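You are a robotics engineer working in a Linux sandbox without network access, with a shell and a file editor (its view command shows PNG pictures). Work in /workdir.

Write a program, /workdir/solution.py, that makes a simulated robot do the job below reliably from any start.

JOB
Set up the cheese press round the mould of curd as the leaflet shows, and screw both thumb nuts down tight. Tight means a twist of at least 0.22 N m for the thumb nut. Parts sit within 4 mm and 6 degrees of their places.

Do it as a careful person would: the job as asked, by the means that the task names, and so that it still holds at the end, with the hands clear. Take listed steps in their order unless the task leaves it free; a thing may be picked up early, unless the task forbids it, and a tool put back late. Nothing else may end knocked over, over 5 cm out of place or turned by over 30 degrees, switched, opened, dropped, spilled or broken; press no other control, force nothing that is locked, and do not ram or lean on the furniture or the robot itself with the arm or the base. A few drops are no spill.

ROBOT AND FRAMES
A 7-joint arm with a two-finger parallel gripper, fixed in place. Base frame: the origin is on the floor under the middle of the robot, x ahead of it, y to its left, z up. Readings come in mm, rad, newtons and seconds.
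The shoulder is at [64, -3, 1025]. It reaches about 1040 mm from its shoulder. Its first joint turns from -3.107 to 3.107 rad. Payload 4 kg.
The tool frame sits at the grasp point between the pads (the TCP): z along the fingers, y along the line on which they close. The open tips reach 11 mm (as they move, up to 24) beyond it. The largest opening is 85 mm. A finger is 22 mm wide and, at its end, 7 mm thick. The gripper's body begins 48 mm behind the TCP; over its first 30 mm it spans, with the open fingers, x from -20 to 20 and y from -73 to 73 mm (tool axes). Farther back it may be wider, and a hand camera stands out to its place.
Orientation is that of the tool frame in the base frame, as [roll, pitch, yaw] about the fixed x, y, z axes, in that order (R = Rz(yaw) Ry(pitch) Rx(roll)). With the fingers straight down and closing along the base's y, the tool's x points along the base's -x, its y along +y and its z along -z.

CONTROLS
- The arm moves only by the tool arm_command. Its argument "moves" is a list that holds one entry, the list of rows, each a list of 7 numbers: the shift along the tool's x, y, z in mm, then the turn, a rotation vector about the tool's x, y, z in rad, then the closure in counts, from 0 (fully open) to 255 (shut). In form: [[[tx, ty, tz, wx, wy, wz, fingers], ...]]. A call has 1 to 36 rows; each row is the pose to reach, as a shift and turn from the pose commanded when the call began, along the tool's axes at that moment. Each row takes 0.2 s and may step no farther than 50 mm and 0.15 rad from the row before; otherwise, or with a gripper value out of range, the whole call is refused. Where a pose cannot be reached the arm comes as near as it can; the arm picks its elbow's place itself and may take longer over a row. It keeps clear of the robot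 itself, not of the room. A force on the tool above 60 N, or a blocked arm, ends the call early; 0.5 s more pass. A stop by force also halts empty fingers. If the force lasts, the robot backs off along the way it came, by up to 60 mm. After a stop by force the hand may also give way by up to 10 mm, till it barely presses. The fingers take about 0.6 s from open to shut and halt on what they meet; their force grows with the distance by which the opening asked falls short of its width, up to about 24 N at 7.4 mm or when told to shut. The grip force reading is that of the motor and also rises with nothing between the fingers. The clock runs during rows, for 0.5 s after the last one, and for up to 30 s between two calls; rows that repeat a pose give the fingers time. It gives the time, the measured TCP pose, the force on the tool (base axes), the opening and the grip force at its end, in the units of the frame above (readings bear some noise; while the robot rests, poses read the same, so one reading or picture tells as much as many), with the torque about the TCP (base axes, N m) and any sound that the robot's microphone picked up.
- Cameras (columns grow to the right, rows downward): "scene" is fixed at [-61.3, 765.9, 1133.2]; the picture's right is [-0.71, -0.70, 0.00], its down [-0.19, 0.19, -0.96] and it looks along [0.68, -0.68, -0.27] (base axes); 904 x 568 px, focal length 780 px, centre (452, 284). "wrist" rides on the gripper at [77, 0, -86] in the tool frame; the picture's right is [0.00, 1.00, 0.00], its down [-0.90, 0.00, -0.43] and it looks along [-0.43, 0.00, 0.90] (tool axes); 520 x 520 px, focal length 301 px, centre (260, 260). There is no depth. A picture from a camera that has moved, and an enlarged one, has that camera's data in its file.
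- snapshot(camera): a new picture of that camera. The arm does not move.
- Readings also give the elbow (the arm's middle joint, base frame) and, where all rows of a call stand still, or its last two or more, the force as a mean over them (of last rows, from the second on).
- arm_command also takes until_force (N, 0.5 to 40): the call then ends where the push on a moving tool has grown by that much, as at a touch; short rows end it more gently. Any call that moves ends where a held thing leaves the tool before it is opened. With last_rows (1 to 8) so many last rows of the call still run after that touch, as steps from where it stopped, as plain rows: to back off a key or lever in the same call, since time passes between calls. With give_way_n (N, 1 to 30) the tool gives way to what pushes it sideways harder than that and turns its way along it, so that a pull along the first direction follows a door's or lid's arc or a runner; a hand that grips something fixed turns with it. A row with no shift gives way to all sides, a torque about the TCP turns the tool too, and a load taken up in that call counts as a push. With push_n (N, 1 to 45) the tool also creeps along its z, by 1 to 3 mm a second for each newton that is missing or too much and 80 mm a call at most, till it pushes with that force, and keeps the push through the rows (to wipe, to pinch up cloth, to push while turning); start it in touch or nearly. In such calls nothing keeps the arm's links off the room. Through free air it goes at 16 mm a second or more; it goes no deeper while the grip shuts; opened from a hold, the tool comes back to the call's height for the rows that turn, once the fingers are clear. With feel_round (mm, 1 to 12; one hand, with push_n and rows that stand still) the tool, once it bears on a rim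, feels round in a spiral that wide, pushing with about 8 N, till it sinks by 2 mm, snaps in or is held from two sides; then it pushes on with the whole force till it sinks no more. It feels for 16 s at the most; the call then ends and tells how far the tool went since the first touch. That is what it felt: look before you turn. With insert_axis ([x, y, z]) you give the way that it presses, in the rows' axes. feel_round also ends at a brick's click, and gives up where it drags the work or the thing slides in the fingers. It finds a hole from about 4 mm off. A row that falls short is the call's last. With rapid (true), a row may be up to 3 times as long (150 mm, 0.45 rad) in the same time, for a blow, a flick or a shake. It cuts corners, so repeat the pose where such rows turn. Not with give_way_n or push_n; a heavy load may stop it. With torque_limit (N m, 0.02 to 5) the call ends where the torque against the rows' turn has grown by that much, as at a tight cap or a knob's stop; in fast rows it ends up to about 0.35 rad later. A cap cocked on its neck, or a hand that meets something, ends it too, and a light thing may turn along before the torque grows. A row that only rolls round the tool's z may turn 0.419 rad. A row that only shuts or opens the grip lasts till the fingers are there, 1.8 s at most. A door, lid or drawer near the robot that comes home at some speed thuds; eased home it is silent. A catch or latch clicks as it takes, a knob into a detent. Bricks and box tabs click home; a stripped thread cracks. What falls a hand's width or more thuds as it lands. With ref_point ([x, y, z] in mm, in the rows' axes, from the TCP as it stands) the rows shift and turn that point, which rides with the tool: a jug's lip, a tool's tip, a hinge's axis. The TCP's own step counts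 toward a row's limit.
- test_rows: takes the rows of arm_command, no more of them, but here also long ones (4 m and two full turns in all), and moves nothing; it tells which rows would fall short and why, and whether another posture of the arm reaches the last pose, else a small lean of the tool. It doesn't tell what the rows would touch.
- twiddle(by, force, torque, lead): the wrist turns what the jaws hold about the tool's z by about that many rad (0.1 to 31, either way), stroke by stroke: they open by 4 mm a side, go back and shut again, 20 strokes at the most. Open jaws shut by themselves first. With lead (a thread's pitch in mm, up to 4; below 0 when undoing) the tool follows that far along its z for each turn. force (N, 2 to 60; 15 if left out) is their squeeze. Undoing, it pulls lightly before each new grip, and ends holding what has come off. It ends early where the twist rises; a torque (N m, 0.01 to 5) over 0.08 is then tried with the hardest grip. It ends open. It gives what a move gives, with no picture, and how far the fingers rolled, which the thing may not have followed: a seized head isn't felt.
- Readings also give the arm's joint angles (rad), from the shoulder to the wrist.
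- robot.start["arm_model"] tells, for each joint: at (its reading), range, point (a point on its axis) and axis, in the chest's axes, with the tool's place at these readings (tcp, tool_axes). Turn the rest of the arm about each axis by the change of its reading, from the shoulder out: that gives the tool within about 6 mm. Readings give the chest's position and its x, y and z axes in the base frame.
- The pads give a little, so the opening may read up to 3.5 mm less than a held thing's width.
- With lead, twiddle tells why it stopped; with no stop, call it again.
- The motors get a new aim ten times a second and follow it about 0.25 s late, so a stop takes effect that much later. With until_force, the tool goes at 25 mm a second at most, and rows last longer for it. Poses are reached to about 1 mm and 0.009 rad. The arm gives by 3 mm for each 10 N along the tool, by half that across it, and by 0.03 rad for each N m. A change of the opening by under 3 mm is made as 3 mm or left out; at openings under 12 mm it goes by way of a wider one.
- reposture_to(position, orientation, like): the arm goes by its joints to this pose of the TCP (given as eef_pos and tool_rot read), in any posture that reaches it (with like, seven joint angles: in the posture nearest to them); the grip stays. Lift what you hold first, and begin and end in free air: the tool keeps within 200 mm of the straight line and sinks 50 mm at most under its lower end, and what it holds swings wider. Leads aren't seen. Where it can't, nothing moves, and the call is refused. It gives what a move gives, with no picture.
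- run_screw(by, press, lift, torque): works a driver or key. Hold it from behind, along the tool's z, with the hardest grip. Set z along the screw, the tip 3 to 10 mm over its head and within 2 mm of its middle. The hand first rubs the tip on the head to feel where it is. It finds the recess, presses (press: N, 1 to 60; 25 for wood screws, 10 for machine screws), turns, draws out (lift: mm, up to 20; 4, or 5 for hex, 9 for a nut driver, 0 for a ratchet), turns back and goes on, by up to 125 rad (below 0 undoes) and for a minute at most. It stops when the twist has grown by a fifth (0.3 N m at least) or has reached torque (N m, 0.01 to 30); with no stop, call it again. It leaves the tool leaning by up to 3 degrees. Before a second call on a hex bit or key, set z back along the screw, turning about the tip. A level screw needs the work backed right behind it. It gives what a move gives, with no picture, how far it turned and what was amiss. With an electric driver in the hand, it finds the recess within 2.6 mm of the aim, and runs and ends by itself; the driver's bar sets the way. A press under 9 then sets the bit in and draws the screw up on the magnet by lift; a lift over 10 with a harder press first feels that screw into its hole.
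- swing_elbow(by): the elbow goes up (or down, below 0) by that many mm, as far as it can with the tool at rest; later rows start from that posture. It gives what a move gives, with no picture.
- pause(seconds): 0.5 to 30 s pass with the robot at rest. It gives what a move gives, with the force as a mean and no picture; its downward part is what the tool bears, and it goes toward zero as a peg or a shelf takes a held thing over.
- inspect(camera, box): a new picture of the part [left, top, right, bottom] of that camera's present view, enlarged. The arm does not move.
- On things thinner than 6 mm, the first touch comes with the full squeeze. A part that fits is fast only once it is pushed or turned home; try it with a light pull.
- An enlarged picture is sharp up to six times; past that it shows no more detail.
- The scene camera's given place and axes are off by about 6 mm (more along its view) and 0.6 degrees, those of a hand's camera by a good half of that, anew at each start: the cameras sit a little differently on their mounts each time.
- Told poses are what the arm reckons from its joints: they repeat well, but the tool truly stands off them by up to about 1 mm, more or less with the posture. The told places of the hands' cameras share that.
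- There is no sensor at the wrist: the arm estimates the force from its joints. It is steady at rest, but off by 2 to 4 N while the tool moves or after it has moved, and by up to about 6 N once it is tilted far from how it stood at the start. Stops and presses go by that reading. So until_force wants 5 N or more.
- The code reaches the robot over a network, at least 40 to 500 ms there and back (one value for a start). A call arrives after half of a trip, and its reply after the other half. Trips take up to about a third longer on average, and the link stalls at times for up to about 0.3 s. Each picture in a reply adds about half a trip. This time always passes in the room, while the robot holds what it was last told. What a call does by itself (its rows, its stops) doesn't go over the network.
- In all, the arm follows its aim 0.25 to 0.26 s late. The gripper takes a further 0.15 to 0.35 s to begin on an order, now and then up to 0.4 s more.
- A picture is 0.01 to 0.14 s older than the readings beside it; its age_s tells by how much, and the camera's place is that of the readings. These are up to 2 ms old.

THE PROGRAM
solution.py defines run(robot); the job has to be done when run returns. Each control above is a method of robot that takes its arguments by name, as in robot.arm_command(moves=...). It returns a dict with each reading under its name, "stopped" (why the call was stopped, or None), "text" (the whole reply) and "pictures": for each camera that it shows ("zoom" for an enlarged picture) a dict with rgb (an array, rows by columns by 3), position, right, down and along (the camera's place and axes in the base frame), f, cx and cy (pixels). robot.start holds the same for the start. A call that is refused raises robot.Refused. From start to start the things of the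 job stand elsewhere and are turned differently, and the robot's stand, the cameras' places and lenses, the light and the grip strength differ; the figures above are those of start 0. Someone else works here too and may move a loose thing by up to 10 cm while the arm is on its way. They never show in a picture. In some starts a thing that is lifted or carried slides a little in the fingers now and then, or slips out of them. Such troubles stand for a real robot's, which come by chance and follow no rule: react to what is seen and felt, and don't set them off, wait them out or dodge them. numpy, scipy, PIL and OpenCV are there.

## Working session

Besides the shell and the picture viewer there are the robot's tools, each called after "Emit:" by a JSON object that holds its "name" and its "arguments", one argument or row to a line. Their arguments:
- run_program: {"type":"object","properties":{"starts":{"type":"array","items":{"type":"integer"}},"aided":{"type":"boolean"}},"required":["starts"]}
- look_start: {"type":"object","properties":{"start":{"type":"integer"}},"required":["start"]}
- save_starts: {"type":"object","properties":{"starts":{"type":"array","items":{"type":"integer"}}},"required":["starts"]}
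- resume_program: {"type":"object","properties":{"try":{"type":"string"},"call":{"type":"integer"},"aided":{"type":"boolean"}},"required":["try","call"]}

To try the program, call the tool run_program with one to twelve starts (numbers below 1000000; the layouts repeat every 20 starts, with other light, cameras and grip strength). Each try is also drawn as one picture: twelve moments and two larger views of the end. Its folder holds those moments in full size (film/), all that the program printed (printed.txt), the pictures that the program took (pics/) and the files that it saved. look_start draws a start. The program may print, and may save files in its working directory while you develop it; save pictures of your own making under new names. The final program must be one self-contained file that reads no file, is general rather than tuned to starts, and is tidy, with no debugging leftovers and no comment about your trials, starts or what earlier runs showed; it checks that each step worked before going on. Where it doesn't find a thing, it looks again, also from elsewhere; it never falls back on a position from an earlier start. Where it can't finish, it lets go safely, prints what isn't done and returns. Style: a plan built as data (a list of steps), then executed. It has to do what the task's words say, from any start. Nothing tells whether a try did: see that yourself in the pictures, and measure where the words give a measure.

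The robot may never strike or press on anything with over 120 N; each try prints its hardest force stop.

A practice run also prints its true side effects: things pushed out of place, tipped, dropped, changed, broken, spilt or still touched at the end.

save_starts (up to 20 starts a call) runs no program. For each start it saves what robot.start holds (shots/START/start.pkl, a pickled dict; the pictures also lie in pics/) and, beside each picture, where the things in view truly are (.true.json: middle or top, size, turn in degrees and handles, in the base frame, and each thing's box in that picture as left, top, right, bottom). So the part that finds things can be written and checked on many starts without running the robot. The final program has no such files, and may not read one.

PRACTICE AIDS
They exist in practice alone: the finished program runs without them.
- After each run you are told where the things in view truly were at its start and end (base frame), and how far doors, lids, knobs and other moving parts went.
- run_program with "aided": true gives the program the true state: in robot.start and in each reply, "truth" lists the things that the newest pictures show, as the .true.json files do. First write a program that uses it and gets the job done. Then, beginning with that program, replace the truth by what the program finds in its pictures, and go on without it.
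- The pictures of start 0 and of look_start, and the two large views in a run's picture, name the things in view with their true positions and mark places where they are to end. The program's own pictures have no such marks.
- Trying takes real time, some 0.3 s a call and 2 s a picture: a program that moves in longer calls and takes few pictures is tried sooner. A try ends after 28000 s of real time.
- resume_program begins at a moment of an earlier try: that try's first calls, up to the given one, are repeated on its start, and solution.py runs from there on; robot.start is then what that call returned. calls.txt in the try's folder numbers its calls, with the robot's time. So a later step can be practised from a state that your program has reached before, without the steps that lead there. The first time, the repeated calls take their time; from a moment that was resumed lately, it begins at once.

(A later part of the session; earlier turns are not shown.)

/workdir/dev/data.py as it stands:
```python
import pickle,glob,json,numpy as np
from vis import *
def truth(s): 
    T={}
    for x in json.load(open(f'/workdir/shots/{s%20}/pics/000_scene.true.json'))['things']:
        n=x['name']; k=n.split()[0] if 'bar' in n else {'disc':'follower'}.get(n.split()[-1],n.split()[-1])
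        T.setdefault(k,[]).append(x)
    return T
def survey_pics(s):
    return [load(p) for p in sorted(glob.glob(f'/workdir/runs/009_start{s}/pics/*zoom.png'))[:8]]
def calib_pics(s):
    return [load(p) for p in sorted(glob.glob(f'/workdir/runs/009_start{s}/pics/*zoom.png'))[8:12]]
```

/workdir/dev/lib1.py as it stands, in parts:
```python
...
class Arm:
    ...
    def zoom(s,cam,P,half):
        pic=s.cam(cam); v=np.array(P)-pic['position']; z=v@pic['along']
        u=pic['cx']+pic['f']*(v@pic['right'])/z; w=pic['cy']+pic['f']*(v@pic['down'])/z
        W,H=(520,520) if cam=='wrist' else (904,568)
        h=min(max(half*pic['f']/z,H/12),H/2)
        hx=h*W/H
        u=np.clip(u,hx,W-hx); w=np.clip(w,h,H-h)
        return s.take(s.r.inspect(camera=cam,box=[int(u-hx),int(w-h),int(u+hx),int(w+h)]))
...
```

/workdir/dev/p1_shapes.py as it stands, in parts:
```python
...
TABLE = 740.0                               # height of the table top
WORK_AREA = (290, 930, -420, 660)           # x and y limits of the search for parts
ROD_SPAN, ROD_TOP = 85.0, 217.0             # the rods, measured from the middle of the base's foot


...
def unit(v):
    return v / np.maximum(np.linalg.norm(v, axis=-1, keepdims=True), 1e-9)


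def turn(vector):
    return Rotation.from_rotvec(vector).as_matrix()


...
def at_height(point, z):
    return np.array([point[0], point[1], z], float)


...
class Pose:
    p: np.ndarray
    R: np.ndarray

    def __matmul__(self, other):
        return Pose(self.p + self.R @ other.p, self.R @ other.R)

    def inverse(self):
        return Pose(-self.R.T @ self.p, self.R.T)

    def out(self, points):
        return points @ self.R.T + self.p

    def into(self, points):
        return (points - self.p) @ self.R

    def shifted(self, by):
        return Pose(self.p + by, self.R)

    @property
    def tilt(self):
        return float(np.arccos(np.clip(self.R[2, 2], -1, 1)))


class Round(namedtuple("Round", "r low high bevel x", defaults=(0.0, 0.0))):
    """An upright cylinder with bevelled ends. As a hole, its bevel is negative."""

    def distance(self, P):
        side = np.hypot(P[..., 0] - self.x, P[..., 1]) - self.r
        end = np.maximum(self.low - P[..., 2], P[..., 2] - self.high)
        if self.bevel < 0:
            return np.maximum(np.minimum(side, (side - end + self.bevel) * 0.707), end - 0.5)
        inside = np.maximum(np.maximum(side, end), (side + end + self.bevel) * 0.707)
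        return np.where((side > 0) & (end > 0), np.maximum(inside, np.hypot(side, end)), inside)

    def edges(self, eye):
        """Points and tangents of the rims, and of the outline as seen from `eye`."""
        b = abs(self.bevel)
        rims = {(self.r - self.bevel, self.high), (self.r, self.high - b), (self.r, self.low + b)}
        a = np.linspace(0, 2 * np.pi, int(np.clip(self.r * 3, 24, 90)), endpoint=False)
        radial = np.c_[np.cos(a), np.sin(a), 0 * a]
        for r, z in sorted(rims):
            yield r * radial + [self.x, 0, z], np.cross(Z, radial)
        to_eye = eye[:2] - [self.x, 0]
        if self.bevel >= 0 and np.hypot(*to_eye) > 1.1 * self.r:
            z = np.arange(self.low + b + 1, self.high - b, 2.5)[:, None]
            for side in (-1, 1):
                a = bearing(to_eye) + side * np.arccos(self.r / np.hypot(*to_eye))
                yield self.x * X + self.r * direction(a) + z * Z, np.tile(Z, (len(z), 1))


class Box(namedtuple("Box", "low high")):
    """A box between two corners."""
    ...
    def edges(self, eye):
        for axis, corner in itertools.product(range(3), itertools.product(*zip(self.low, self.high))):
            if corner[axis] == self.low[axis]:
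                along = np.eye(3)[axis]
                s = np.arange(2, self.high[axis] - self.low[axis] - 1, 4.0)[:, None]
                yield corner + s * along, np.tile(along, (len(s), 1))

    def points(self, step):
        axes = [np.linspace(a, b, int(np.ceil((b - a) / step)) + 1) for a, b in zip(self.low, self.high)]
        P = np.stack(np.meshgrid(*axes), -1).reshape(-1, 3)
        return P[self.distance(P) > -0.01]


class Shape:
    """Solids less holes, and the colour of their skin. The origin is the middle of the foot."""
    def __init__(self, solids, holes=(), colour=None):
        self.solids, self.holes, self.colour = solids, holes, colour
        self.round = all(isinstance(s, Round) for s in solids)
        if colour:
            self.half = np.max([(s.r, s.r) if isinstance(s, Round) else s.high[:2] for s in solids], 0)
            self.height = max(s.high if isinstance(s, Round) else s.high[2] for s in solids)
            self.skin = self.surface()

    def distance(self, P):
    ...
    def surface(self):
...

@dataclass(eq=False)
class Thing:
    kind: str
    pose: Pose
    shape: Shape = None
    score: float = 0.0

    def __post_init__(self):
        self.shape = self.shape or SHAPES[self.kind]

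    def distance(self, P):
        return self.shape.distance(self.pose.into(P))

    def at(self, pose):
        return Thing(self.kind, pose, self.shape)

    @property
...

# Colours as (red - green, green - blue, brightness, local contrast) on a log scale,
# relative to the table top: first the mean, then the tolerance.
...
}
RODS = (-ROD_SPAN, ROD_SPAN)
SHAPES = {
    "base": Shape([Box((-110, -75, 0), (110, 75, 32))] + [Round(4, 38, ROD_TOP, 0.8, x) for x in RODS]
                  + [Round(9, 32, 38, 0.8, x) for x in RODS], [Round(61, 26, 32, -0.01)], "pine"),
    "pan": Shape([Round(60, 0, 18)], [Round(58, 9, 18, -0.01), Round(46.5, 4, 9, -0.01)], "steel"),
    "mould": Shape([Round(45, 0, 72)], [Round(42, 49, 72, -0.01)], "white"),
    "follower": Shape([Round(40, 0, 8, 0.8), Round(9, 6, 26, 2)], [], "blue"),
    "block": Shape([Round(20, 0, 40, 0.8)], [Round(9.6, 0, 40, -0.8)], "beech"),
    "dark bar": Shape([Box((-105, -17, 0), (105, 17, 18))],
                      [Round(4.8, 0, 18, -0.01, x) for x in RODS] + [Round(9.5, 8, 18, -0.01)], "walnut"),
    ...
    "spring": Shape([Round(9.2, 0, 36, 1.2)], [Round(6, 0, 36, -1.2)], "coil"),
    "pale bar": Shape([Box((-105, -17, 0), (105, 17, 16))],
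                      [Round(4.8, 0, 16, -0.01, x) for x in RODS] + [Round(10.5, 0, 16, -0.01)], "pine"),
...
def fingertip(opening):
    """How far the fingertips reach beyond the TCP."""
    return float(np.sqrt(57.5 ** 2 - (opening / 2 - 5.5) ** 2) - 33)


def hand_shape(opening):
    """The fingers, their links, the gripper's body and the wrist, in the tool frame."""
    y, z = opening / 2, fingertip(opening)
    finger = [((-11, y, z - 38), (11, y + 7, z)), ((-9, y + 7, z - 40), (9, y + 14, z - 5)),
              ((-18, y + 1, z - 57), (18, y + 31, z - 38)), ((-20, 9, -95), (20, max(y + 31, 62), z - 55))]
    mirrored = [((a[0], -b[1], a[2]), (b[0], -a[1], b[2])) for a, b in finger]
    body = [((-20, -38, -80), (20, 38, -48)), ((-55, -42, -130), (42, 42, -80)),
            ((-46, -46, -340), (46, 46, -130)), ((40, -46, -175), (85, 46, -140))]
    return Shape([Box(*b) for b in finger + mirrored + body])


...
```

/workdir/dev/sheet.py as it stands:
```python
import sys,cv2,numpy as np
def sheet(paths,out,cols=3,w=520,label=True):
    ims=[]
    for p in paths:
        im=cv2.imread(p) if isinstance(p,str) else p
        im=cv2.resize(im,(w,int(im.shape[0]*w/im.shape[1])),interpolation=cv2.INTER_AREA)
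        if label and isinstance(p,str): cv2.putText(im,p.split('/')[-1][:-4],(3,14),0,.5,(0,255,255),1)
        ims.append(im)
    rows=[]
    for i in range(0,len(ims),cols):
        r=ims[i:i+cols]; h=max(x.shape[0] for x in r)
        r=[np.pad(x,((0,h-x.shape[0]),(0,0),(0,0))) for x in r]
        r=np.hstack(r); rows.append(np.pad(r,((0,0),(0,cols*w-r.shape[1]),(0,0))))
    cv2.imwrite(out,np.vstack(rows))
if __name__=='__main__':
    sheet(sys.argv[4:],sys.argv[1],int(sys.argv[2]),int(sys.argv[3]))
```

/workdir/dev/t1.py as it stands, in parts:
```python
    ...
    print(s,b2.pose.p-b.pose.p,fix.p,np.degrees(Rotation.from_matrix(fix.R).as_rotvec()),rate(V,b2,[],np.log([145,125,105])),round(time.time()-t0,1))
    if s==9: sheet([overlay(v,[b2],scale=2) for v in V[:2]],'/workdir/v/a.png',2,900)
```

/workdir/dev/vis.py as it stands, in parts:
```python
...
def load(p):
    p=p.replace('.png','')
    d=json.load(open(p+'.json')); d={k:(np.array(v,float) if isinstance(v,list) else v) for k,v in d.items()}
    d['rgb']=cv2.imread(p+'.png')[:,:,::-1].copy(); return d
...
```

```bash
cd /workdir; python3 - <<'EOF'
import re
s=open('dev/p1_shapes.py').read()
s=s.replace('''            self.skin = self.surface()
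''','''            self.radius = np.linalg.norm([*self.half[self.round:], self.height / 2])
            self.skin = self.surface()
''')
s=s.replace('''    "base": Shape([Box((-110, -75, 0), (110, 75, 32))] + [Round(4, 38, ROD_TOP, 0.8, x) for x in RODS]
                  + [Round(9, 32, 38, 0.8, x) for x in RODS], [Round(61, 26, 32, -0.01)], "pine"),
''','''    "base": Shape([Box((-110, -75, 0), (110, 75, 32))], [Round(61, 26, 32, -0.01)], "pine"),
    "rod": Shape([Round(4, 0, 179, 0.8)], [], "steel"),
''')
s=s.replace('''ROD_SPAN, ROD_TOP = 85.0, 217.0             # the rods, measured from the middle of the base's foot
''','''RODS = (-85.0, 85.0)                        # the rods' places along the base and the bars
''').replace("RODS = (-ROD_SPAN, ROD_SPAN)\n","")
s=s.replace('''@dataclass(eq=False)
class Thing:
    kind: str
    pose: Pose
    shape: Shape = None
    score: float = 0.0

    def __post_init__(self):
        self.shape = self.shape or SHAPES[self.kind]

    def distance(self, P):
        return self.shape.distance(self.pose.into(P))

    def at(self, pose):
        return Thing(self.kind, pose, self.shape)
''','''@dataclass(eq=False)
class Thing:
    kind: str
    pose: Pose

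    @property
    def shape(self):
        return SHAPES[self.kind]

    def distance(self, P):
        return self.shape.distance(self.pose.into(P))
''')
s=s.replace('''    def shifted(self, by):''','''    def turned(self, R, about):
        return Pose(about + R @ (self.p - about), R @ self.R)

    def shifted(self, by):''')
s=s.replace('''    def points(self, step):
        axes = [np.linspace(a, b, int(np.ceil((b - a) / step)) + 1) for a, b in zip(self.low, self.high)]
        P = np.stack(np.meshgrid(*axes), -1).reshape(-1, 3)
        return P[self.distance(P) > -0.01]
''','''    @property
    def corners(self):
        return np.array(list(itertools.product(*zip(self.low, self.high))), float)
''').replace("itertools.product(range(3), itertools.product(*zip(self.low, self.high)))","itertools.product(range(3), self.corners)")
s=s[:s.index("def hand_shape")]+'''def finger_boxes(opening):
    """The fingers and their links, in the tool frame."""
    y, z = opening / 2, fingertip(opening)
    finger = [((-11, y, z - 38), (11, y + 7, z)), ((-9, y + 7, z - 40), (9, y + 14, z - 5)),
              ((-18, y + 1, z - 57), (18, y + 31, z - 38)), ((-20, 9, -90), (20, max(y + 31, 62), z - 55))]
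    mirrored = [((a[0], -b[1], a[2]), (b[0], -a[1], b[2])) for a, b in finger]
    return [Box(*b) for b in finger + mirrored] + [Box((-20, -38, -80), (20, 38, -48))]


# The gripper's body, the wrist, its fitting and the camera, in the tool frame.
WRIST_BOXES = [Box((-55, -42, -130), (42, 42, -80)), Box((-46, -46, -340), (46, 46, -130)),
               Box((40, -46, -175), (85, 46, -140)), Box((42, -20, -125), (108, 20, -76))]
'''
open('dev/p1_shapes.py','w').write(s)
EOF
cat > dev/p2_vision.py <<'EOF'


# ---------------------------------------------------------------- seeing

def smooth(image, sigma):
    return cv2.GaussianBlur(image, (0, 0), sigma)


def edge_field(image, sigma):
    """Edges as vectors at twice their angle, of length near 1 where the edge is clear."""
    image = smooth(image, sigma)
    gx, gy = (cv2.Sobel(image, cv2.CV_32F, *d, scale=sigma / 8) for d in ((1, 0), (0, 1)))
    xx, yy, xy = (np.einsum("ijk,ijk->ij", a, b) for a, b in ((gx, gx), (gy, gy), (gx, gy)))
    return np.dstack([xx - yy, 2 * xy]) / (xx + yy + 0.03 ** 2)[..., None]


def edge_pattern(tangents):
    """What `edge_field` holds at edges that run this way."""
    twice = 2 * np.arctan2(tangents[:, 1], tangents[:, 0])
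    return -np.c_[np.cos(twice), np.sin(twice)]


def grid(reach, step, axes=(X, Y)):
    s = np.linspace(-reach, reach, 2 * int(np.ceil(reach / step)) + 1)
    return np.array(list(itertools.product(s, repeat=len(axes)))) @ np.array(axes)


class View:
    """A picture from the wrist camera. `seat` corrects the told place of the camera."""

    def __init__(self, picture, tool, opening, seat):
        self.rgb, self.f = picture["rgb"], picture["f"]
        self.centre = np.array([picture["cx"], picture["cy"]])
        axes = np.array([picture[k] for k in ("right", "down", "along")], float).T
        self.told = Pose(np.array(picture["position"], float), Rotation.from_matrix(axes).as_matrix())
        self.tool, self.camera = tool, self.told @ seat
        self.log = smooth(np.log(self.rgb.astype(np.float32) + 6), 0.7)
        self.free = np.pad(np.ones(np.subtract(self.rgb.shape[:2], 6), np.float32), 3)
        for box in finger_boxes(opening):
            outline = cv2.convexHull(np.int32(self.project(tool.out(box.corners))))
            cv2.fillConvexPoly(self.free, outline, 0)
        self.fields = {}

    def project(self, P):
        local = self.camera.into(P)
        return local[..., :2] / np.maximum(local[..., 2:], 5) * self.f + self.centre

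    def sample(self, image, P):
        uv = (self.project(P) - 0.5).astype(np.float32)
        return cv2.remap(image, uv, None, cv2.INTER_LINEAR, borderMode=cv2.BORDER_REPLICATE)

    def pixel(self, point):
        """The size of a pixel at this point."""
        return max(self.camera.into(point)[2], 5) / self.f

    def sees(self, P, things):
        """Which points are in the picture and hidden neither by the hand nor by these things."""
        seen = self.sample(self.free, P[None])[0] > 0.9
        way = unit(self.camera.p - P)
        for thing in things:
            radius = thing.shape.radius
            depth = ((thing.middle - P) * way).sum(1, keepdims=True)
            near = seen & (np.linalg.norm(P + way * np.maximum(depth, 0) - thing.middle, axis=1) < radius)
            if near.any():
                first = np.maximum(depth[near] - radius, 0.6)
                steps = first + (depth[near] + radius - first) * np.linspace(0, 1, 36) ** 1.7
                rays = P[near, None] + way[near, None] * steps[..., None]
                seen[near] = (thing.distance(rays) > -0.12).all(1)
        return seen

    def edges_of(self, group, others):
        """The visible edge points of a group of things, and their tangents."""
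        edges = [(t.pose, *t.shape.edges(t.pose.into(self.camera.p))) for t in group]
        P = np.vstack([pose.out(P) for pose, P, _ in edges])
        T = np.vstack([T @ pose.R.T for pose, _, T in edges])
        seen = self.sees(P, [*group, *(t for t in others if t not in group)])
        return P[seen], T[seen]

    def edge_match(self, P, T, shifts, blur):
        """How well the picture's edges run along these, for each shift of them."""
        sigma = max(1.4 ** round(np.log(blur / self.pixel(P.mean(0))) / np.log(1.4)), 0.8)
        if sigma not in self.fields:
            self.fields[sigma] = edge_field(self.log, sigma)
        field = self.sample(self.fields[sigma], P + shifts[:, None])
        return np.einsum("ijk,jk->i", field, edge_pattern(self.project(P + T) - self.project(P)))

    def edge_offsets(self, P, T, across, reach):
        """How far across each edge the picture's edge lies, and its clearness."""
        pixel = self.pixel(P.mean(0))
        reach = max(reach, 1.6 * pixel)
        s = np.linspace(-1.5 * reach, 1.5 * reach, 49)
        line = P[:, None] + s[:, None] * across[:, None]
        profile = sum(self.sample(self.log, line + k * T[:, None]) for k in (-0.5, 0, 0.5)) / 3
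        sigma = max(pixel * 0.7, reach / 10, 0.08) / (s[1] - s[0])
        slope = np.linalg.norm(ndimage.gaussian_filter1d(profile, sigma, axis=1, order=1), axis=-1) * sigma
        peaks = (slope == ndimage.maximum_filter1d(slope, 3, axis=1)) & (abs(s) <= reach)
        merit = peaks * np.sqrt(slope) * np.exp(-(s / reach) ** 2)
        best = merit.argmax(1)
        strength = slope[np.arange(len(P)), best] * (merit.max(1) > 0)
        return s[best], strength ** 2 / (strength ** 2 + 0.02 ** 2)

    def best_shift(self, P, T, reach):
        """The shift across the line of sight at which these edges match best."""
        sight = unit(P.mean(0) - self.camera.p)
        right = unit(np.cross(self.camera.R[:, 1], sight))
        shifts = grid(reach, max(reach / 14, 0.4), (right, np.cross(sight, right)))
        some = slice(None, None, len(P) // 250 + 1)
        match = self.edge_match(P[some], T[some], shifts, max(reach / 14, 0.5))
        return shifts[np.argmax(match * (1 - 0.15 * (shifts ** 2).sum(1) / reach ** 2))]


def likeness(log, colour, white):
    """How like a colour these pixels are, from 0 to 1."""
    mean, tolerance = np.float32(COLOURS[colour])
    tones = (log - white) @ np.float32([[1, 0, 0], [-1, 1, 1], [0, -1, 0]])
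    return np.exp(-(((tones - mean) / tolerance) ** 2).sum(-1) / 2)


def fit(views, group, others, doubt, search, axes=np.eye(3), camera_doubt=(0,) * 6):
    """Moves a rigid group of things till its edges lie on those in the pictures.

    `doubt` is how far its place and turn may be off, along and about `axes`, and `search`
    how far away its outline is looked for. With `camera_doubt` the camera's seat on the
    hand is fitted too, and the views are set by it.
    """
    doubt, moved = np.r_[doubt, camera_doubt], np.zeros(12)
    reaches = [r for r in (3.0, 2.0, 1.4, 1.0, 0.7, 0.45) if r <= max(search / 2, 1.4)]
    for rounds in ([None], reaches):
        edges = [(view, *view.edges_of(group, others)) for view in views]
        edges = [e for e in edges if len(e[1]) > 8]
        for reach in rounds if edges else []:
            middle = np.mean([t.middle for t in group], 0)
            rows = []
            for view, P, T in edges:
                across, own = unit(np.cross(T, P - view.camera.p)), view.camera.R
                found = (view.edge_offsets(P, T, across, reach) if reach
                         else (across @ view.best_shift(P, T, search), np.ones(len(P))))
                rows.append(np.c_[across @ axes, np.cross(P - middle, across) @ axes, -across @ own,
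                                  -np.cross(P - view.camera.p, across) @ own, found[0], found[1]])
            rows = np.vstack(rows)
            A, offset, weight = rows[:, :12] * doubt, rows[:, 12], rows[:, 13]
            step = np.zeros(12)
            for spread in (2.0, 0.8, 0.5, 0.35, 0.25):
                w = weight / (1 + ((offset - A @ step) / max(spread * (reach or search), 0.12)) ** 2) ** 2
                step = np.linalg.solve(A.T * w @ A + np.eye(12), A.T * w @ offset - moved)
            moved += step
            step = step * doubt
            change = HERE.turned(turn(axes @ step[3:6]), middle).shifted(axes @ step[:3])
            edges = [(view, change.out(P), T @ change.R.T) for view, P, T in edges]
            for thing in group:
                thing.pose = change @ thing.pose
            for view in views:
                view.camera = view.camera @ Pose(step[6:9], turn(step[9:]))


Rating = namedtuple("Rating", "edges colour seen")


def rate(views, thing, others, white):
    """How well the thing's edges and colour agree with the pictures, and how much of it shows."""
    edge, colour, counts = 0.0, 0.0, np.zeros(2)
    skin = thing.pose.out(thing.shape.skin[::len(thing.shape.skin) // 300 + 1])
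    for view in views:
        P, T = view.edges_of([thing], others)
        seen = skin[view.sees(skin, [thing, *(t for t in others if t is not thing)])]
        if len(P) and len(seen):
            edge += view.edge_match(P, T, np.zeros((1, 3)), 0.4)[0]
            colour += likeness(view.sample(view.log, seen[None]), thing.shape.colour, white).sum()
            counts += len(P), len(seen)
    return Rating(max(edge, 0) / (counts[0] + 10), colour / (counts[1] + 5), counts[1] / len(skin))


class Map:
    """Several pictures laid over each other as the table looks from above."""

    STEP = 1.5

    def __init__(self, views, white):
        x0, x1, y0, y1 = WORK_AREA
        x, y = np.meshgrid(np.arange(x0, x1, self.STEP), np.arange(y0, y1, self.STEP))
        self.cells, self.views, self.white = np.dstack([x, y, TABLE + 0 * x]), views, white

    def layers(self, height, colour):
        """Edges and likeness to a colour on a plane at this height over the table."""
        total, count = 0.0, 0.3
        for view in self.views:
            P = self.cells + height * Z
            log, free = view.sample(view.log, P), view.sample(view.free, P)[..., None]
            total = total + free * np.dstack([edge_field(log, 0.9), likeness(log, colour, self.white)])
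            count = count + free
        return total / count

    def response(self, layer, P, values):
        reach = int(np.abs(P[:, :2]).max() / self.STEP) + 2
        kernel = np.zeros((2 * reach + 1,) * 2, np.float32)
        column, row = np.int32(np.round(P[:, :2] / self.STEP)).T + reach
        np.add.at(kernel, (row, column), values / len(P))
        return cv2.filter2D(layer, -1, kernel, borderType=cv2.BORDER_CONSTANT)

    def guesses(self, kind, count):
        """The places where a part of this kind most likely stands."""
        shape = SHAPES[kind]
        P, T = shape.edges(1e4 * Z)
        height = shape.solids[0].high if shape.round else shape.height
        rim = (abs(P[:, 2] - height) < 2.5) & (abs(T[:, 2]) < 0.1)
        skin = shape.skin[abs(shape.skin[:, 2] - height) < 0.5]
        layers = self.layers(height, shape.colour)
        yaws = [0.0] if shape.round else np.radians(np.arange(0, 180, 3))
        best, best_yaw = np.zeros((2, *self.cells.shape[:2]), np.float32)
        for yaw in yaws:
            R = turn(yaw * Z)
            pattern = edge_pattern(T[rim] @ R.T)
            edges = sum(self.response(layers[..., k], P[rim] @ R.T, pattern[:, k]) for k in (0, 1))
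            score = edges * (self.response(layers[..., 2], skin @ R.T, 1.0) + 0.1)
            best_yaw[score > best], best = yaw, np.maximum(score, best)
        rows, columns = np.nonzero(best == ndimage.maximum_filter(best, 15))
        for k in np.argsort(-best[rows, columns])[:count]:
            cell = rows[k], columns[k]
            yield Thing(kind, Pose(self.cells[cell].copy(), turn(best_yaw[cell] * Z)))
EOF
python3 - <<'EOF'
s=open('/workdir/dev/p1_shapes.py').read()
s=s.replace('''class Round(namedtuple''','''HERE = Pose(np.zeros(3), np.eye(3))


class Round(namedtuple''')
a=s.index("# Colours as"); b=s.index("SHAPES = {")
s=s[:a]+'''# Colours as (red - green, green - blue, brightness) on a log scale, relative to the table
# top: first the mean, then the tolerance.
COLOURS = {
    "table": ((0.0, 0.0, -0.1), (0.08, 0.12, 0.45)),
    "pine": ((0.09, 0.19, 0.1), (0.07, 0.11, 0.5)),
    "walnut": ((0.48, 0.32, -0.95), (0.17, 0.2, 0.6)),
    "beech": ((0.30, 0.48, -0.15), (0.13, 0.22, 0.5)),
    "brass": ((0.37, 0.85, -0.55), (0.2, 0.4, 0.7)),
    "blue": ((-0.46, -0.38, -0.35), (0.25, 0.25, 0.6)),
    "black": ((0.08, 0.0, -1.6), (0.2, 0.25, 0.55)),
    "white": ((-0.04, -0.05, 0.35), (0.1, 0.15, 0.35)),
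    "steel": ((0.08, 0.07, -0.4), (0.1, 0.15, 0.6)),
    "coil": ((0.02, -0.02, -0.25), (0.15, 0.2, 1.2)),
}
'''+s[b:]
open('/workdir/dev/p1_shapes.py','w').write(s)
EOF
cat > dev/core.py <<'EOF'
import glob
for f in sorted(glob.glob('/workdir/dev/p[0-9]_*.py')): exec(compile(open(f).read(),f,'exec'))
import data,vis,pickle,time
from sheet import sheet
def mkview(c,w=85,tool=None,seat=HERE):
    R=np.array([c['right'],c['down'],c['along']]).T
    if tool is None:
        al=np.array([-.4305,0,.9026]); ri=np.array([0,1.,0]); M=Pose(np.array([76.7,0,-86.4]),np.array([ri,np.cross(al,ri),al]).T)
        tool=Pose(c['position'],R)@M.inverse()
    return View(c,tool,w,seat)
NAMES={'dark':'dark bar','pale':'pale bar'}
def true_things(s):
    out=[]
    for k,v in data.truth(s).items():
        k=NAMES.get(k,k)
        if k in SHAPES:
            for t in v: out.append(Thing(k,Pose(at_height(t['centre'],740),turn(Z*np.radians(t['yaw'])))))
    return out
def overlay(v,things,others=(),scale=1,text=''):
    im=cv2.resize(v.rgb[:,:,::-1].copy(),None,fx=scale,fy=scale,interpolation=cv2.INTER_CUBIC)
    for t in things:
        P,T=v.edges_of([t],[*things,*others])
        for q in v.project(P): cv2.circle(im,tuple(np.int32((q*scale-.5)*16)),int(14*max(1,scale*.6)),(0,255,0),-1,cv2.LINE_AA,4)
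    if text: cv2.putText(im,text,(3,18*scale),0,.6*scale,(0,255,255),scale)
    return im
np.set_printoptions(precision=2,suppress=True,linewidth=170)
EOF
cat > dev/t2.py <<'EOF'
from core import *
import sys
for s in map(int,sys.argv[1:]):
    t0=time.time()
    V=[mkview(c) for c in data.survey_pics(s)]; T=true_things(s)
    white=np.median(np.vstack([v.log[::4,::4].reshape(-1,3) for v in V]),0)
    M=Map(V,white); print('start',s,white)
    for kind in ('base','follower','dark bar','pale bar','mould','pan','block','nut','seat','post','spring'):
        out=[]
        for g in M.guesses(kind,5):
            fit(V,[g],[],[4,4,0,0,0,0 if g.shape.round else .05],4)
            r=rate(V,g,[],white); d=min(np.linalg.norm(g.pose.p-t.pose.p) for t in T if t.kind==kind)
            out.append(f"{'*' if d<12 else ' '}{r.edges:.2f}/{r.colour:.2f}")
        print(f'{kind:9}',*out)
    print(time.time()-t0)
EOF
cd dev; python3 t2.py 1 3
```

```text
start 1 [4.9  4.73 4.48]
base      *0.83/0.53  0.19/0.50  0.15/0.57  0.19/0.45  0.13/0.39
follower  *0.78/0.79  0.50/0.01  0.31/0.05  0.26/0.05  0.48/0.01
dark bar  *0.88/0.55  0.36/0.49  0.33/0.46  0.31/0.38  0.33/0.38
pale bar  *0.89/0.61  0.37/0.62  0.16/0.60  0.21/0.45  0.20/0.47
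mould     *0.79/0.54  0.22/0.50  0.11/0.52  0.18/0.45  0.08/0.52Traceback (most recent call last):
  File "/workdir/dev/t2.py", line 10, in <module>
    for g in M.guesses(kind,5):
             ~~~~~~~~~^^^^^^^^
  File "/workdir/dev/p2_vision.py", line 214, in guesses
    score = edges * (self.response(layers[..., 2], skin @ R.T, 1.0) + 0.1)
                     ~~~~~~~~~~~~~^^^^^^^^^^^^^^^^^^^^^^^^^^^^^^^^^
  File "/workdir/dev/p2_vision.py", line 194, in response
    reach = int(np.abs(P[:, :2]).max() / self.STEP) + 2
                ~~~~~~~~~~~~~~~~~~~~^^
    return umr_maximum(a, axis, None, out, keepdims, initial, where)
ValueError: zero-size array to reduction operation maximum which has no identity
```

```bash
cd /workdir/dev; sed -i 's/skin = shape.skin\[abs(shape.skin\[:, 2\] - height) < 0.5\]/skin = shape.skin[shape.distance(shape.skin + Z) > 0.5]/' p2_vision.py; (python3 t2.py 1 3 4 5 6 7 > /tmp/a.txt & python3 t2.py 2 8 9 10 11 12 > /tmp/b.txt; wait); cat /tmp/a.txt /tmp/b.txt | awk '{print}' | cut -c1-70 | sort -s -k1,1 | grep -v '^[0-9]'; grep '^[0-9]' /tmp/a.txt
```

```text
base      *0.83/0.53  0.19/0.50  0.15/0.57  0.19/0.45  0.13/0.39
base      *0.66/0.61  0.22/0.53  0.21/0.56  0.17/0.49  0.14/0.48
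base      *0.66/0.59  0.19/0.47  0.19/0.49  0.14/0.45  0.12/0.40
base      *0.74/0.59  0.23/0.57  0.16/0.45  0.17/0.53  0.16/0.49
base      *0.85/0.70  0.17/0.56  0.20/0.54  0.16/0.55  0.11/0.49
base      *0.84/0.66  0.25/0.59  0.19/0.52  0.19/0.60  0.22/0.54
base      *0.78/0.56  0.30/0.52  0.28/0.61  0.23/0.49  0.26/0.47
base      *0.80/0.65  0.25/0.63  0.22/0.55  0.21/0.53  0.22/0.59
base      *0.82/0.70  0.18/0.71  0.21/0.72  0.13/0.51  0.22/0.61
base      *0.71/0.74  0.26/0.60  0.18/0.51  0.11/0.54  0.18/0.44
base      *0.77/0.68  0.25/0.58  0.19/0.49  0.18/0.50  0.15/0.53
base      *0.81/0.67  0.26/0.57  0.30/0.60  0.18/0.50  0.20/0.55
block     *0.81/0.40  0.39/0.17  0.20/0.29  0.29/0.20  0.17/0.27
block     *0.78/0.41  0.46/0.12  0.23/0.25  0.23/0.36  0.16/0.21
block     *0.69/0.35  0.43/0.12  0.16/0.23  0.16/0.29  0.19/0.29
block     *0.73/0.37  0.47/0.17  0.22/0.24  0.27/0.14  0.29/0.25
block     *0.83/0.45  0.15/0.38  0.45/0.11  0.23/0.33  0.19/0.30
block     *0.83/0.38  0.36/0.17  0.21/0.25  0.31/0.19  0.14/0.15
block     *0.80/0.37  0.47/0.11  0.21/0.19  0.14/0.22  0.21/0.17
block     *0.83/0.39  0.34/0.16  0.28/0.17  0.24/0.25  0.11/0.18
block     *0.78/0.36  0.47/0.13  0.14/0.23  0.18/0.11  0.26/0.16
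block     *0.80/0.27  0.47/0.10  0.37/0.07  0.33/0.15  0.24/0.13
block     *0.83/0.41  0.42/0.13  0.18/0.21  0.33/0.14  0.25/0.18
block     *0.81/0.29  0.46/0.12  0.28/0.17  0.26/0.08  0.15/0.17
dark bar  *0.88/0.55  0.36/0.49  0.33/0.46  0.31/0.38  0.33/0.38
dark bar  *0.81/0.47  0.33/0.44  0.27/0.43  0.28/0.31  0.26/0.34
dark bar  *0.80/0.58  0.32/0.40  0.31/0.40  0.22/0.29  0.69/0.08
dark bar  *0.77/0.54  0.32/0.47  0.31/0.37  0.29/0.36  0.32/0.37
dark bar  *0.88/0.53  0.39/0.50  0.31/0.36  0.27/0.45  0.28/0.32
dark bar  *0.84/0.52  0.32/0.44  0.31/0.37  0.30/0.33  0.30/0.45
dark bar  *0.82/0.50  0.24/0.39  0.29/0.34  0.29/0.33  0.90/0.09
dark bar  *0.83/0.49  0.31/0.33  0.32/0.33  0.83/0.07  0.28/0.19
dark bar  *0.86/0.45  0.34/0.42  0.27/0.30  0.23/0.30  0.26/0.31
dark bar  *0.75/0.47  0.28/0.41  0.26/0.37  0.28/0.30  0.27/0.33
dark bar  *0.84/0.50  0.32/0.46  0.29/0.32  0.28/0.34  0.27/0.36
dark bar  *0.78/0.41  0.30/0.37  0.31/0.35  0.30/0.30  0.26/0.25
follower  *0.78/0.79  0.50/0.01  0.31/0.05  0.26/0.05  0.48/0.01
follower  *0.70/0.76  0.37/0.01  0.41/0.02  0.32/0.05  0.29/0.04
follower  *0.58/0.81  0.51/0.01  0.22/0.06  0.41/0.02  0.21/0.08
follower  *0.73/0.78  0.50/0.01  0.25/0.05  0.40/0.02  0.19/0.07
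follower  *0.77/0.77  0.50/0.01  0.26/0.06  0.36/0.02  0.27/0.02
follower  *0.80/0.78  0.52/0.01  0.26/0.10  0.30/0.05  0.25/0.05
follower  *0.76/0.74  0.44/0.02  0.36/0.02  0.30/0.05  0.33/0.02
follower  *0.77/0.82  0.49/0.01  0.25/0.06  0.27/0.05  0.39/0.02
follower  *0.79/0.73  0.49/0.02  0.42/0.02  0.24/0.06  0.24/0.07
follower  *0.66/0.80  0.43/0.02  0.45/0.02  0.23/0.05  0.23/0.05
follower  *0.80/0.77  0.47/0.01  0.28/0.04  0.36/0.02  0.36/0.01
follower  *0.79/0.78  0.42/0.03  0.41/0.02  0.28/0.06  0.36/0.02
mould      0.18/0.45 *0.79/0.56 *0.66/0.17  0.23/0.78  0.07/0.53
mould      0.21/0.59 *0.81/0.49  0.06/0.58  0.09/0.80  0.02/0.57
mould      0.24/0.77  0.21/0.38  0.16/0.79  0.13/0.47 *0.80/0.57
mould     *0.79/0.62  0.12/0.51  0.20/0.46  0.09/0.60  0.06/0.47
mould     *0.82/0.56  0.11/0.52  0.09/0.85  0.18/0.62  0.13/0.70
mould      0.15/0.45  0.05/0.50 *0.85/0.51  0.18/0.56  0.05/0.52
mould      0.21/0.62  0.22/0.72 *0.77/0.40  0.13/0.60  0.15/0.59
mould     *0.85/0.46  0.14/0.85  0.16/0.43  0.10/0.64  0.06/0.76
mould     *0.87/0.49  0.17/0.49  0.20/0.64  0.08/0.83  0.08/0.47
mould     *0.80/0.49  0.20/0.64  0.24/0.62  0.14/0.73  0.16/0.65
mould     *0.79/0.46  0.19/0.62  0.06/0.57  0.08/0.81  0.03/0.60
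mould      0.22/0.59 *0.83/0.40  0.21/0.69  0.13/0.72  0.11/0.69
nut       *0.79/0.68 *0.86/0.66  0.24/0.60  0.23/0.71  0.21/0.78
nut       *0.72/0.70 *0.60/0.67  0.27/0.83  0.21/0.89  0.23/0.69
nut       *0.66/0.69 *0.56/0.69  0.24/0.80  0.25/0.61  0.23/0.90
nut       *0.80/0.68 *0.65/0.72  0.22/0.58  0.22/0.81  0.25/0.75
nut       *0.78/0.67 *0.80/0.67  0.29/0.85  0.21/0.89  0.31/0.80
nut       *0.82/0.69 *0.83/0.68  0.25/0.74  0.19/0.75  0.20/0.80
nut       *0.76/0.62 *0.73/0.54  0.27/0.86  0.20/0.83  0.26/0.80
nut       *0.83/0.68 *0.78/0.68  0.24/0.61  0.25/0.68  0.20/0.79
nut       *0.72/0.69 *0.64/0.68  0.26/0.86  0.20/0.75  0.34/0.63
nut       *0.64/0.67 *0.64/0.62  0.31/0.79  0.28/0.70  0.14/0.85
nut       *0.79/0.68 *0.83/0.65  0.27/0.89  0.24/0.81  0.19/0.87
nut       *0.75/0.68 *0.75/0.64  0.26/0.82  0.20/0.75  0.33/0.58
pale bar  *0.89/0.61  0.37/0.62  0.16/0.60  0.21/0.45  0.20/0.47
pale bar  *0.78/0.57  0.25/0.59  0.35/0.33  0.21/0.55  0.31/0.41
pale bar  *0.75/0.58  0.18/0.63  0.33/0.41  0.18/0.52  0.30/0.33
pale bar  *0.80/0.71  0.31/0.45  0.20/0.70  0.18/0.54  0.30/0.42
pale bar  *0.87/0.61  0.19/0.71  0.19/0.61  0.31/0.43  0.30/0.40
pale bar  *0.91/0.75  0.21/0.74  0.17/0.65  0.32/0.52  0.25/0.38
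pale bar  *0.87/0.59  0.24/0.57  0.27/0.59  0.22/0.65  0.24/0.63
pale bar  *0.87/0.67  0.37/0.51  0.24/0.49  0.17/0.67  0.20/0.58
pale bar  *0.90/0.77  0.35/0.50  0.14/0.71  0.21/0.57  0.26/0.43
pale bar  *0.78/0.68  0.23/0.62  0.26/0.58  0.22/0.66  0.28/0.38
pale bar  *0.88/0.75  0.16/0.69  0.29/0.52  0.12/0.64  0.27/0.46
pale bar  *0.89/0.71  0.36/0.67  0.35/0.33  0.21/0.65  0.30/0.54
pan       *0.68/0.68  0.46/0.25  0.50/0.44  0.39/0.39  0.22/0.57
pan        0.64/0.71  0.39/0.25  0.39/0.39  0.35/0.40  0.13/0.53
pan       *0.73/0.59  0.53/0.29  0.45/0.38  0.32/0.42  0.18/0.52
pan       *0.70/0.67  0.42/0.28  0.41/0.40  0.16/0.67  0.16/0.65
pan       *0.73/0.74  0.49/0.30  0.39/0.41  0.25/0.41  0.13/0.50
pan       *0.69/0.66  0.49/0.29  0.49/0.39  0.16/0.57  0.18/0.54
pan       *0.70/0.68  0.47/0.24  0.37/0.40  0.20/0.47  0.20/0.41
pan       *0.69/0.63  0.53/0.31  0.38/0.43  0.29/0.42  0.17/0.54
pan       *0.73/0.73  0.52/0.35  0.42/0.39  0.21/0.54  0.20/0.38
pan       *0.69/0.72  0.53/0.31  0.40/0.41  0.17/0.48  0.18/0.50
pan       *0.70/0.71  0.49/0.26  0.42/0.41  0.18/0.62  0.19/0.42
pan       *0.71/0.68  0.48/0.35  0.39/0.36  0.15/0.44  0.15/0.35
post      *0.73/0.65  0.28/0.66  0.18/0.69  0.17/0.41  0.18/0.79
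post      *0.63/0.64  0.28/0.82  0.23/0.80  0.02/0.59  0.05/0.61
post      *0.55/0.59  0.17/0.69  0.29/0.66  0.23/0.90  0.15/0.33
post      *0.70/0.60  0.20/0.77  0.16/0.72  0.01/0.55  0.19/0.43
post      *0.71/0.70  0.02/0.35  0.06/0.15  0.16/0.40  0.18/0.75
post      *0.74/0.60  0.13/0.78  0.17/0.58  0.02/0.29  0.00/0.11
post      *0.78/0.64  0.14/0.69  0.28/0.77  0.13/0.84  0.12/0.88
post      *0.71/0.66  0.13/0.35  0.12/0.79  0.17/0.48  0.10/0.74
post      *0.56/0.64  0.22/0.76  0.05/0.59  0.07/0.58  0.20/0.77
post      *0.57/0.56  0.31/0.43  0.18/0.81  0.00/0.48  0.03/0.42
post      *0.63/0.66  0.15/0.79  0.23/0.82  0.02/0.60  0.05/0.60
post      *0.72/0.55  0.35/0.40  0.06/0.53  0.17/0.74  0.06/0.49
seat      *0.81/0.54 *0.78/0.57  0.22/0.52  0.32/0.12  0.18/0.27
seat      *0.85/0.54 *0.81/0.52  0.22/0.52  0.30/0.22  0.40/0.15
seat      *0.67/0.61 *0.65/0.60  0.26/0.57  0.43/0.26  0.32/0.38
seat      *0.76/0.54 *0.72/0.49  0.25/0.57  0.24/0.32  0.28/0.12
seat      *0.84/0.59 *0.82/0.57  0.18/0.50  0.29/0.36  0.21/0.29
seat      *0.85/0.57 *0.75/0.57  0.23/0.49  0.27/0.37  0.28/0.27
seat      *0.86/0.59 *0.86/0.56  0.24/0.43  0.35/0.18  0.36/0.08
seat      *0.72/0.59 *0.76/0.57  0.25/0.56  0.27/0.40  0.29/0.24
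seat      *0.79/0.58 *0.76/0.60  0.20/0.50  0.33/0.27  0.28/0.35
seat      *0.83/0.60 *0.77/0.59  0.29/0.51  0.39/0.24  0.33/0.21
seat      *0.81/0.56 *0.82/0.61  0.23/0.49  0.30/0.37  0.28/0.23
seat      *0.83/0.58 *0.86/0.57  0.26/0.50  0.23/0.44  0.33/0.21
spring    *0.50/0.78  0.43/0.75 *0.46/0.82  0.24/0.50  0.16/0.84
spring    *0.43/0.81 *0.39/0.83  0.29/0.78  0.29/0.78  0.36/0.77
spring    *0.41/0.83  0.36/0.87 *0.49/0.75  0.33/0.80  0.37/0.75
spring    *0.56/0.82 *0.45/0.84  0.21/0.53  0.19/0.81  0.17/0.81
spring    *0.56/0.77 *0.55/0.80  0.28/0.53  0.38/0.79  0.39/0.55
spring    *0.55/0.75 *0.53/0.78  0.35/0.74  0.35/0.55  0.17/0.55
spring    *0.51/0.78 *0.49/0.74  0.45/0.68  0.20/0.64  0.19/0.88
spring     0.47/0.72 *0.50/0.82 *0.50/0.78  0.25/0.85  0.35/0.75
spring    *0.51/0.78 *0.50/0.82  0.22/0.57  0.25/0.75  0.28/0.91
spring    *0.55/0.75  0.24/0.76  0.15/0.71  0.43/0.26  0.22/0.81
spring    *0.46/0.83 *0.54/0.81  0.21/0.58  0.33/0.68  0.20/0.87
spring    *0.61/0.77 *0.54/0.73  0.24/0.95  0.25/0.61  0.37/0.46
start 1 [4.9  4.73 4.48]
start 3 [4.89 4.73 4.53]
start 4 [4.86 4.74 4.52]
start 5 [5.02 4.83 4.6 ]
start 6 [5.01 4.84 4.62]
start 7 [4.9  4.71 4.46]
start 2 [5.03 4.84 4.62]
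start 8 [4.95 4.79 4.56]
start 9 [4.87 4.74 4.52]
start 10 [5.18 5.02 4.83]
start 11 [5.04 4.9  4.71]
start 12 [5.   4.84 4.6 ]
17.33782696723938
17.06330442428589
16.299721479415894
17.154296875
17.233827590942383
17.227387189865112
```

```bash
cd /workdir/dev; cat > t3.py <<'EOF'
from core import *
import sys
ims=[]
for s in (1,8,9,10,4):
    V=[mkview(c) for c in data.survey_pics(s)]; T=true_things(s)
    white=np.median(np.vstack([v.log[::4,::4].reshape(-1,3) for v in V]),0)
    M=Map(V,white)
    G=list(M.guesses('spring',5))
    G+=[t for t in T if t.kind=='spring']
    for g in G:
        fit(V,[g],[],[4,4,0,0,0,0],4); r=rate(V,g,[],white)
        v=min(V,key=lambda v:np.linalg.norm(v.project(g.middle)-[260,230]))
        u=np.int32(v.project(g.middle))
        im=np.pad(v.rgb[:,:,::-1],((40,40),(40,40),(0,0)))[u[1]:u[1]+80,u[0]:u[0]+80]
        im=cv2.resize(im,(240,240),interpolation=cv2.INTER_CUBIC); cv2.putText(im,f'{s} {r.edges:.2f} {g.pose.p[0]:.0f},{g.pose.p[1]:.0f}',(2,15),0,.5,(0,255,255),1); ims.append(im)
sheet(ims,'/workdir/v/a.png',7,240)
V=[mkview(c) for c in data.survey_pics(3)]; M=Map(V,white); print(next(M.guesses('pan',1)).pose.p,data.truth(3)['pan'])
log=pickle.load(open('/workdir/runs/009_start3/log.pkl','rb'))
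for l in log: print(l['tag'],[x['centre'] for x in l['truth'] if 'pan' in x['name']])
EOF
python3 t3.py
```

```text
[695. 432. 740.] [{'name': 'whey pan', 'centre': [682.0, 423.0, 749.0], 'size': [120.0, 120.0, 18.0], 'yaw': 69.0, 'tilt': 0, 'foot_top_z': [740.0, 758.0], 'box': [156, 404, 268, 460]}]
survey [[682.0, 423.0, 749.0]]
survey [[682.0, 423.0, 749.0]]
survey [[682.0, 423.0, 749.0]]
survey [[682.0, 423.0, 749.0]]
survey [[682.0, 423.0, 749.0]]
survey [[682.0, 423.0, 749.0]]
survey [[682.0, 423.0, 749.0]]
survey [[682.0, 423.0, 749.0]]
calib [[682.0, 423.0, 749.0]]
calib [[682.0, 423.0, 749.0]]
calib [[682.0, 423.0, 749.0]]
calib [[682.0, 423.0, 749.0]]
gauge post [[682.0, 423.0, 749.0]]
whey pan [[682.0, 423.0, 749.0]]
cheese mould [[682.0, 423.0, 749.0]]
follower disc [[682.0, 423.0, 749.0]]
pusher block [[682.0, 423.0, 749.0]]
dark press bar [[682.0, 423.0, 749.0]]
pale top bar [[682.0, 423.0, 749.0]]
brass spring seat [[682.0, 423.0, 749.0]]
coil spring [[682.0, 423.0, 749.0]]
brass spring seat [[682.0, 423.0, 749.0]]
coil spring [[682.0, 423.0, 749.0]]
thumb nut [[682.0, 423.0, 749.0]]
thumb nut [[682.0, 423.0, 749.0]]
```

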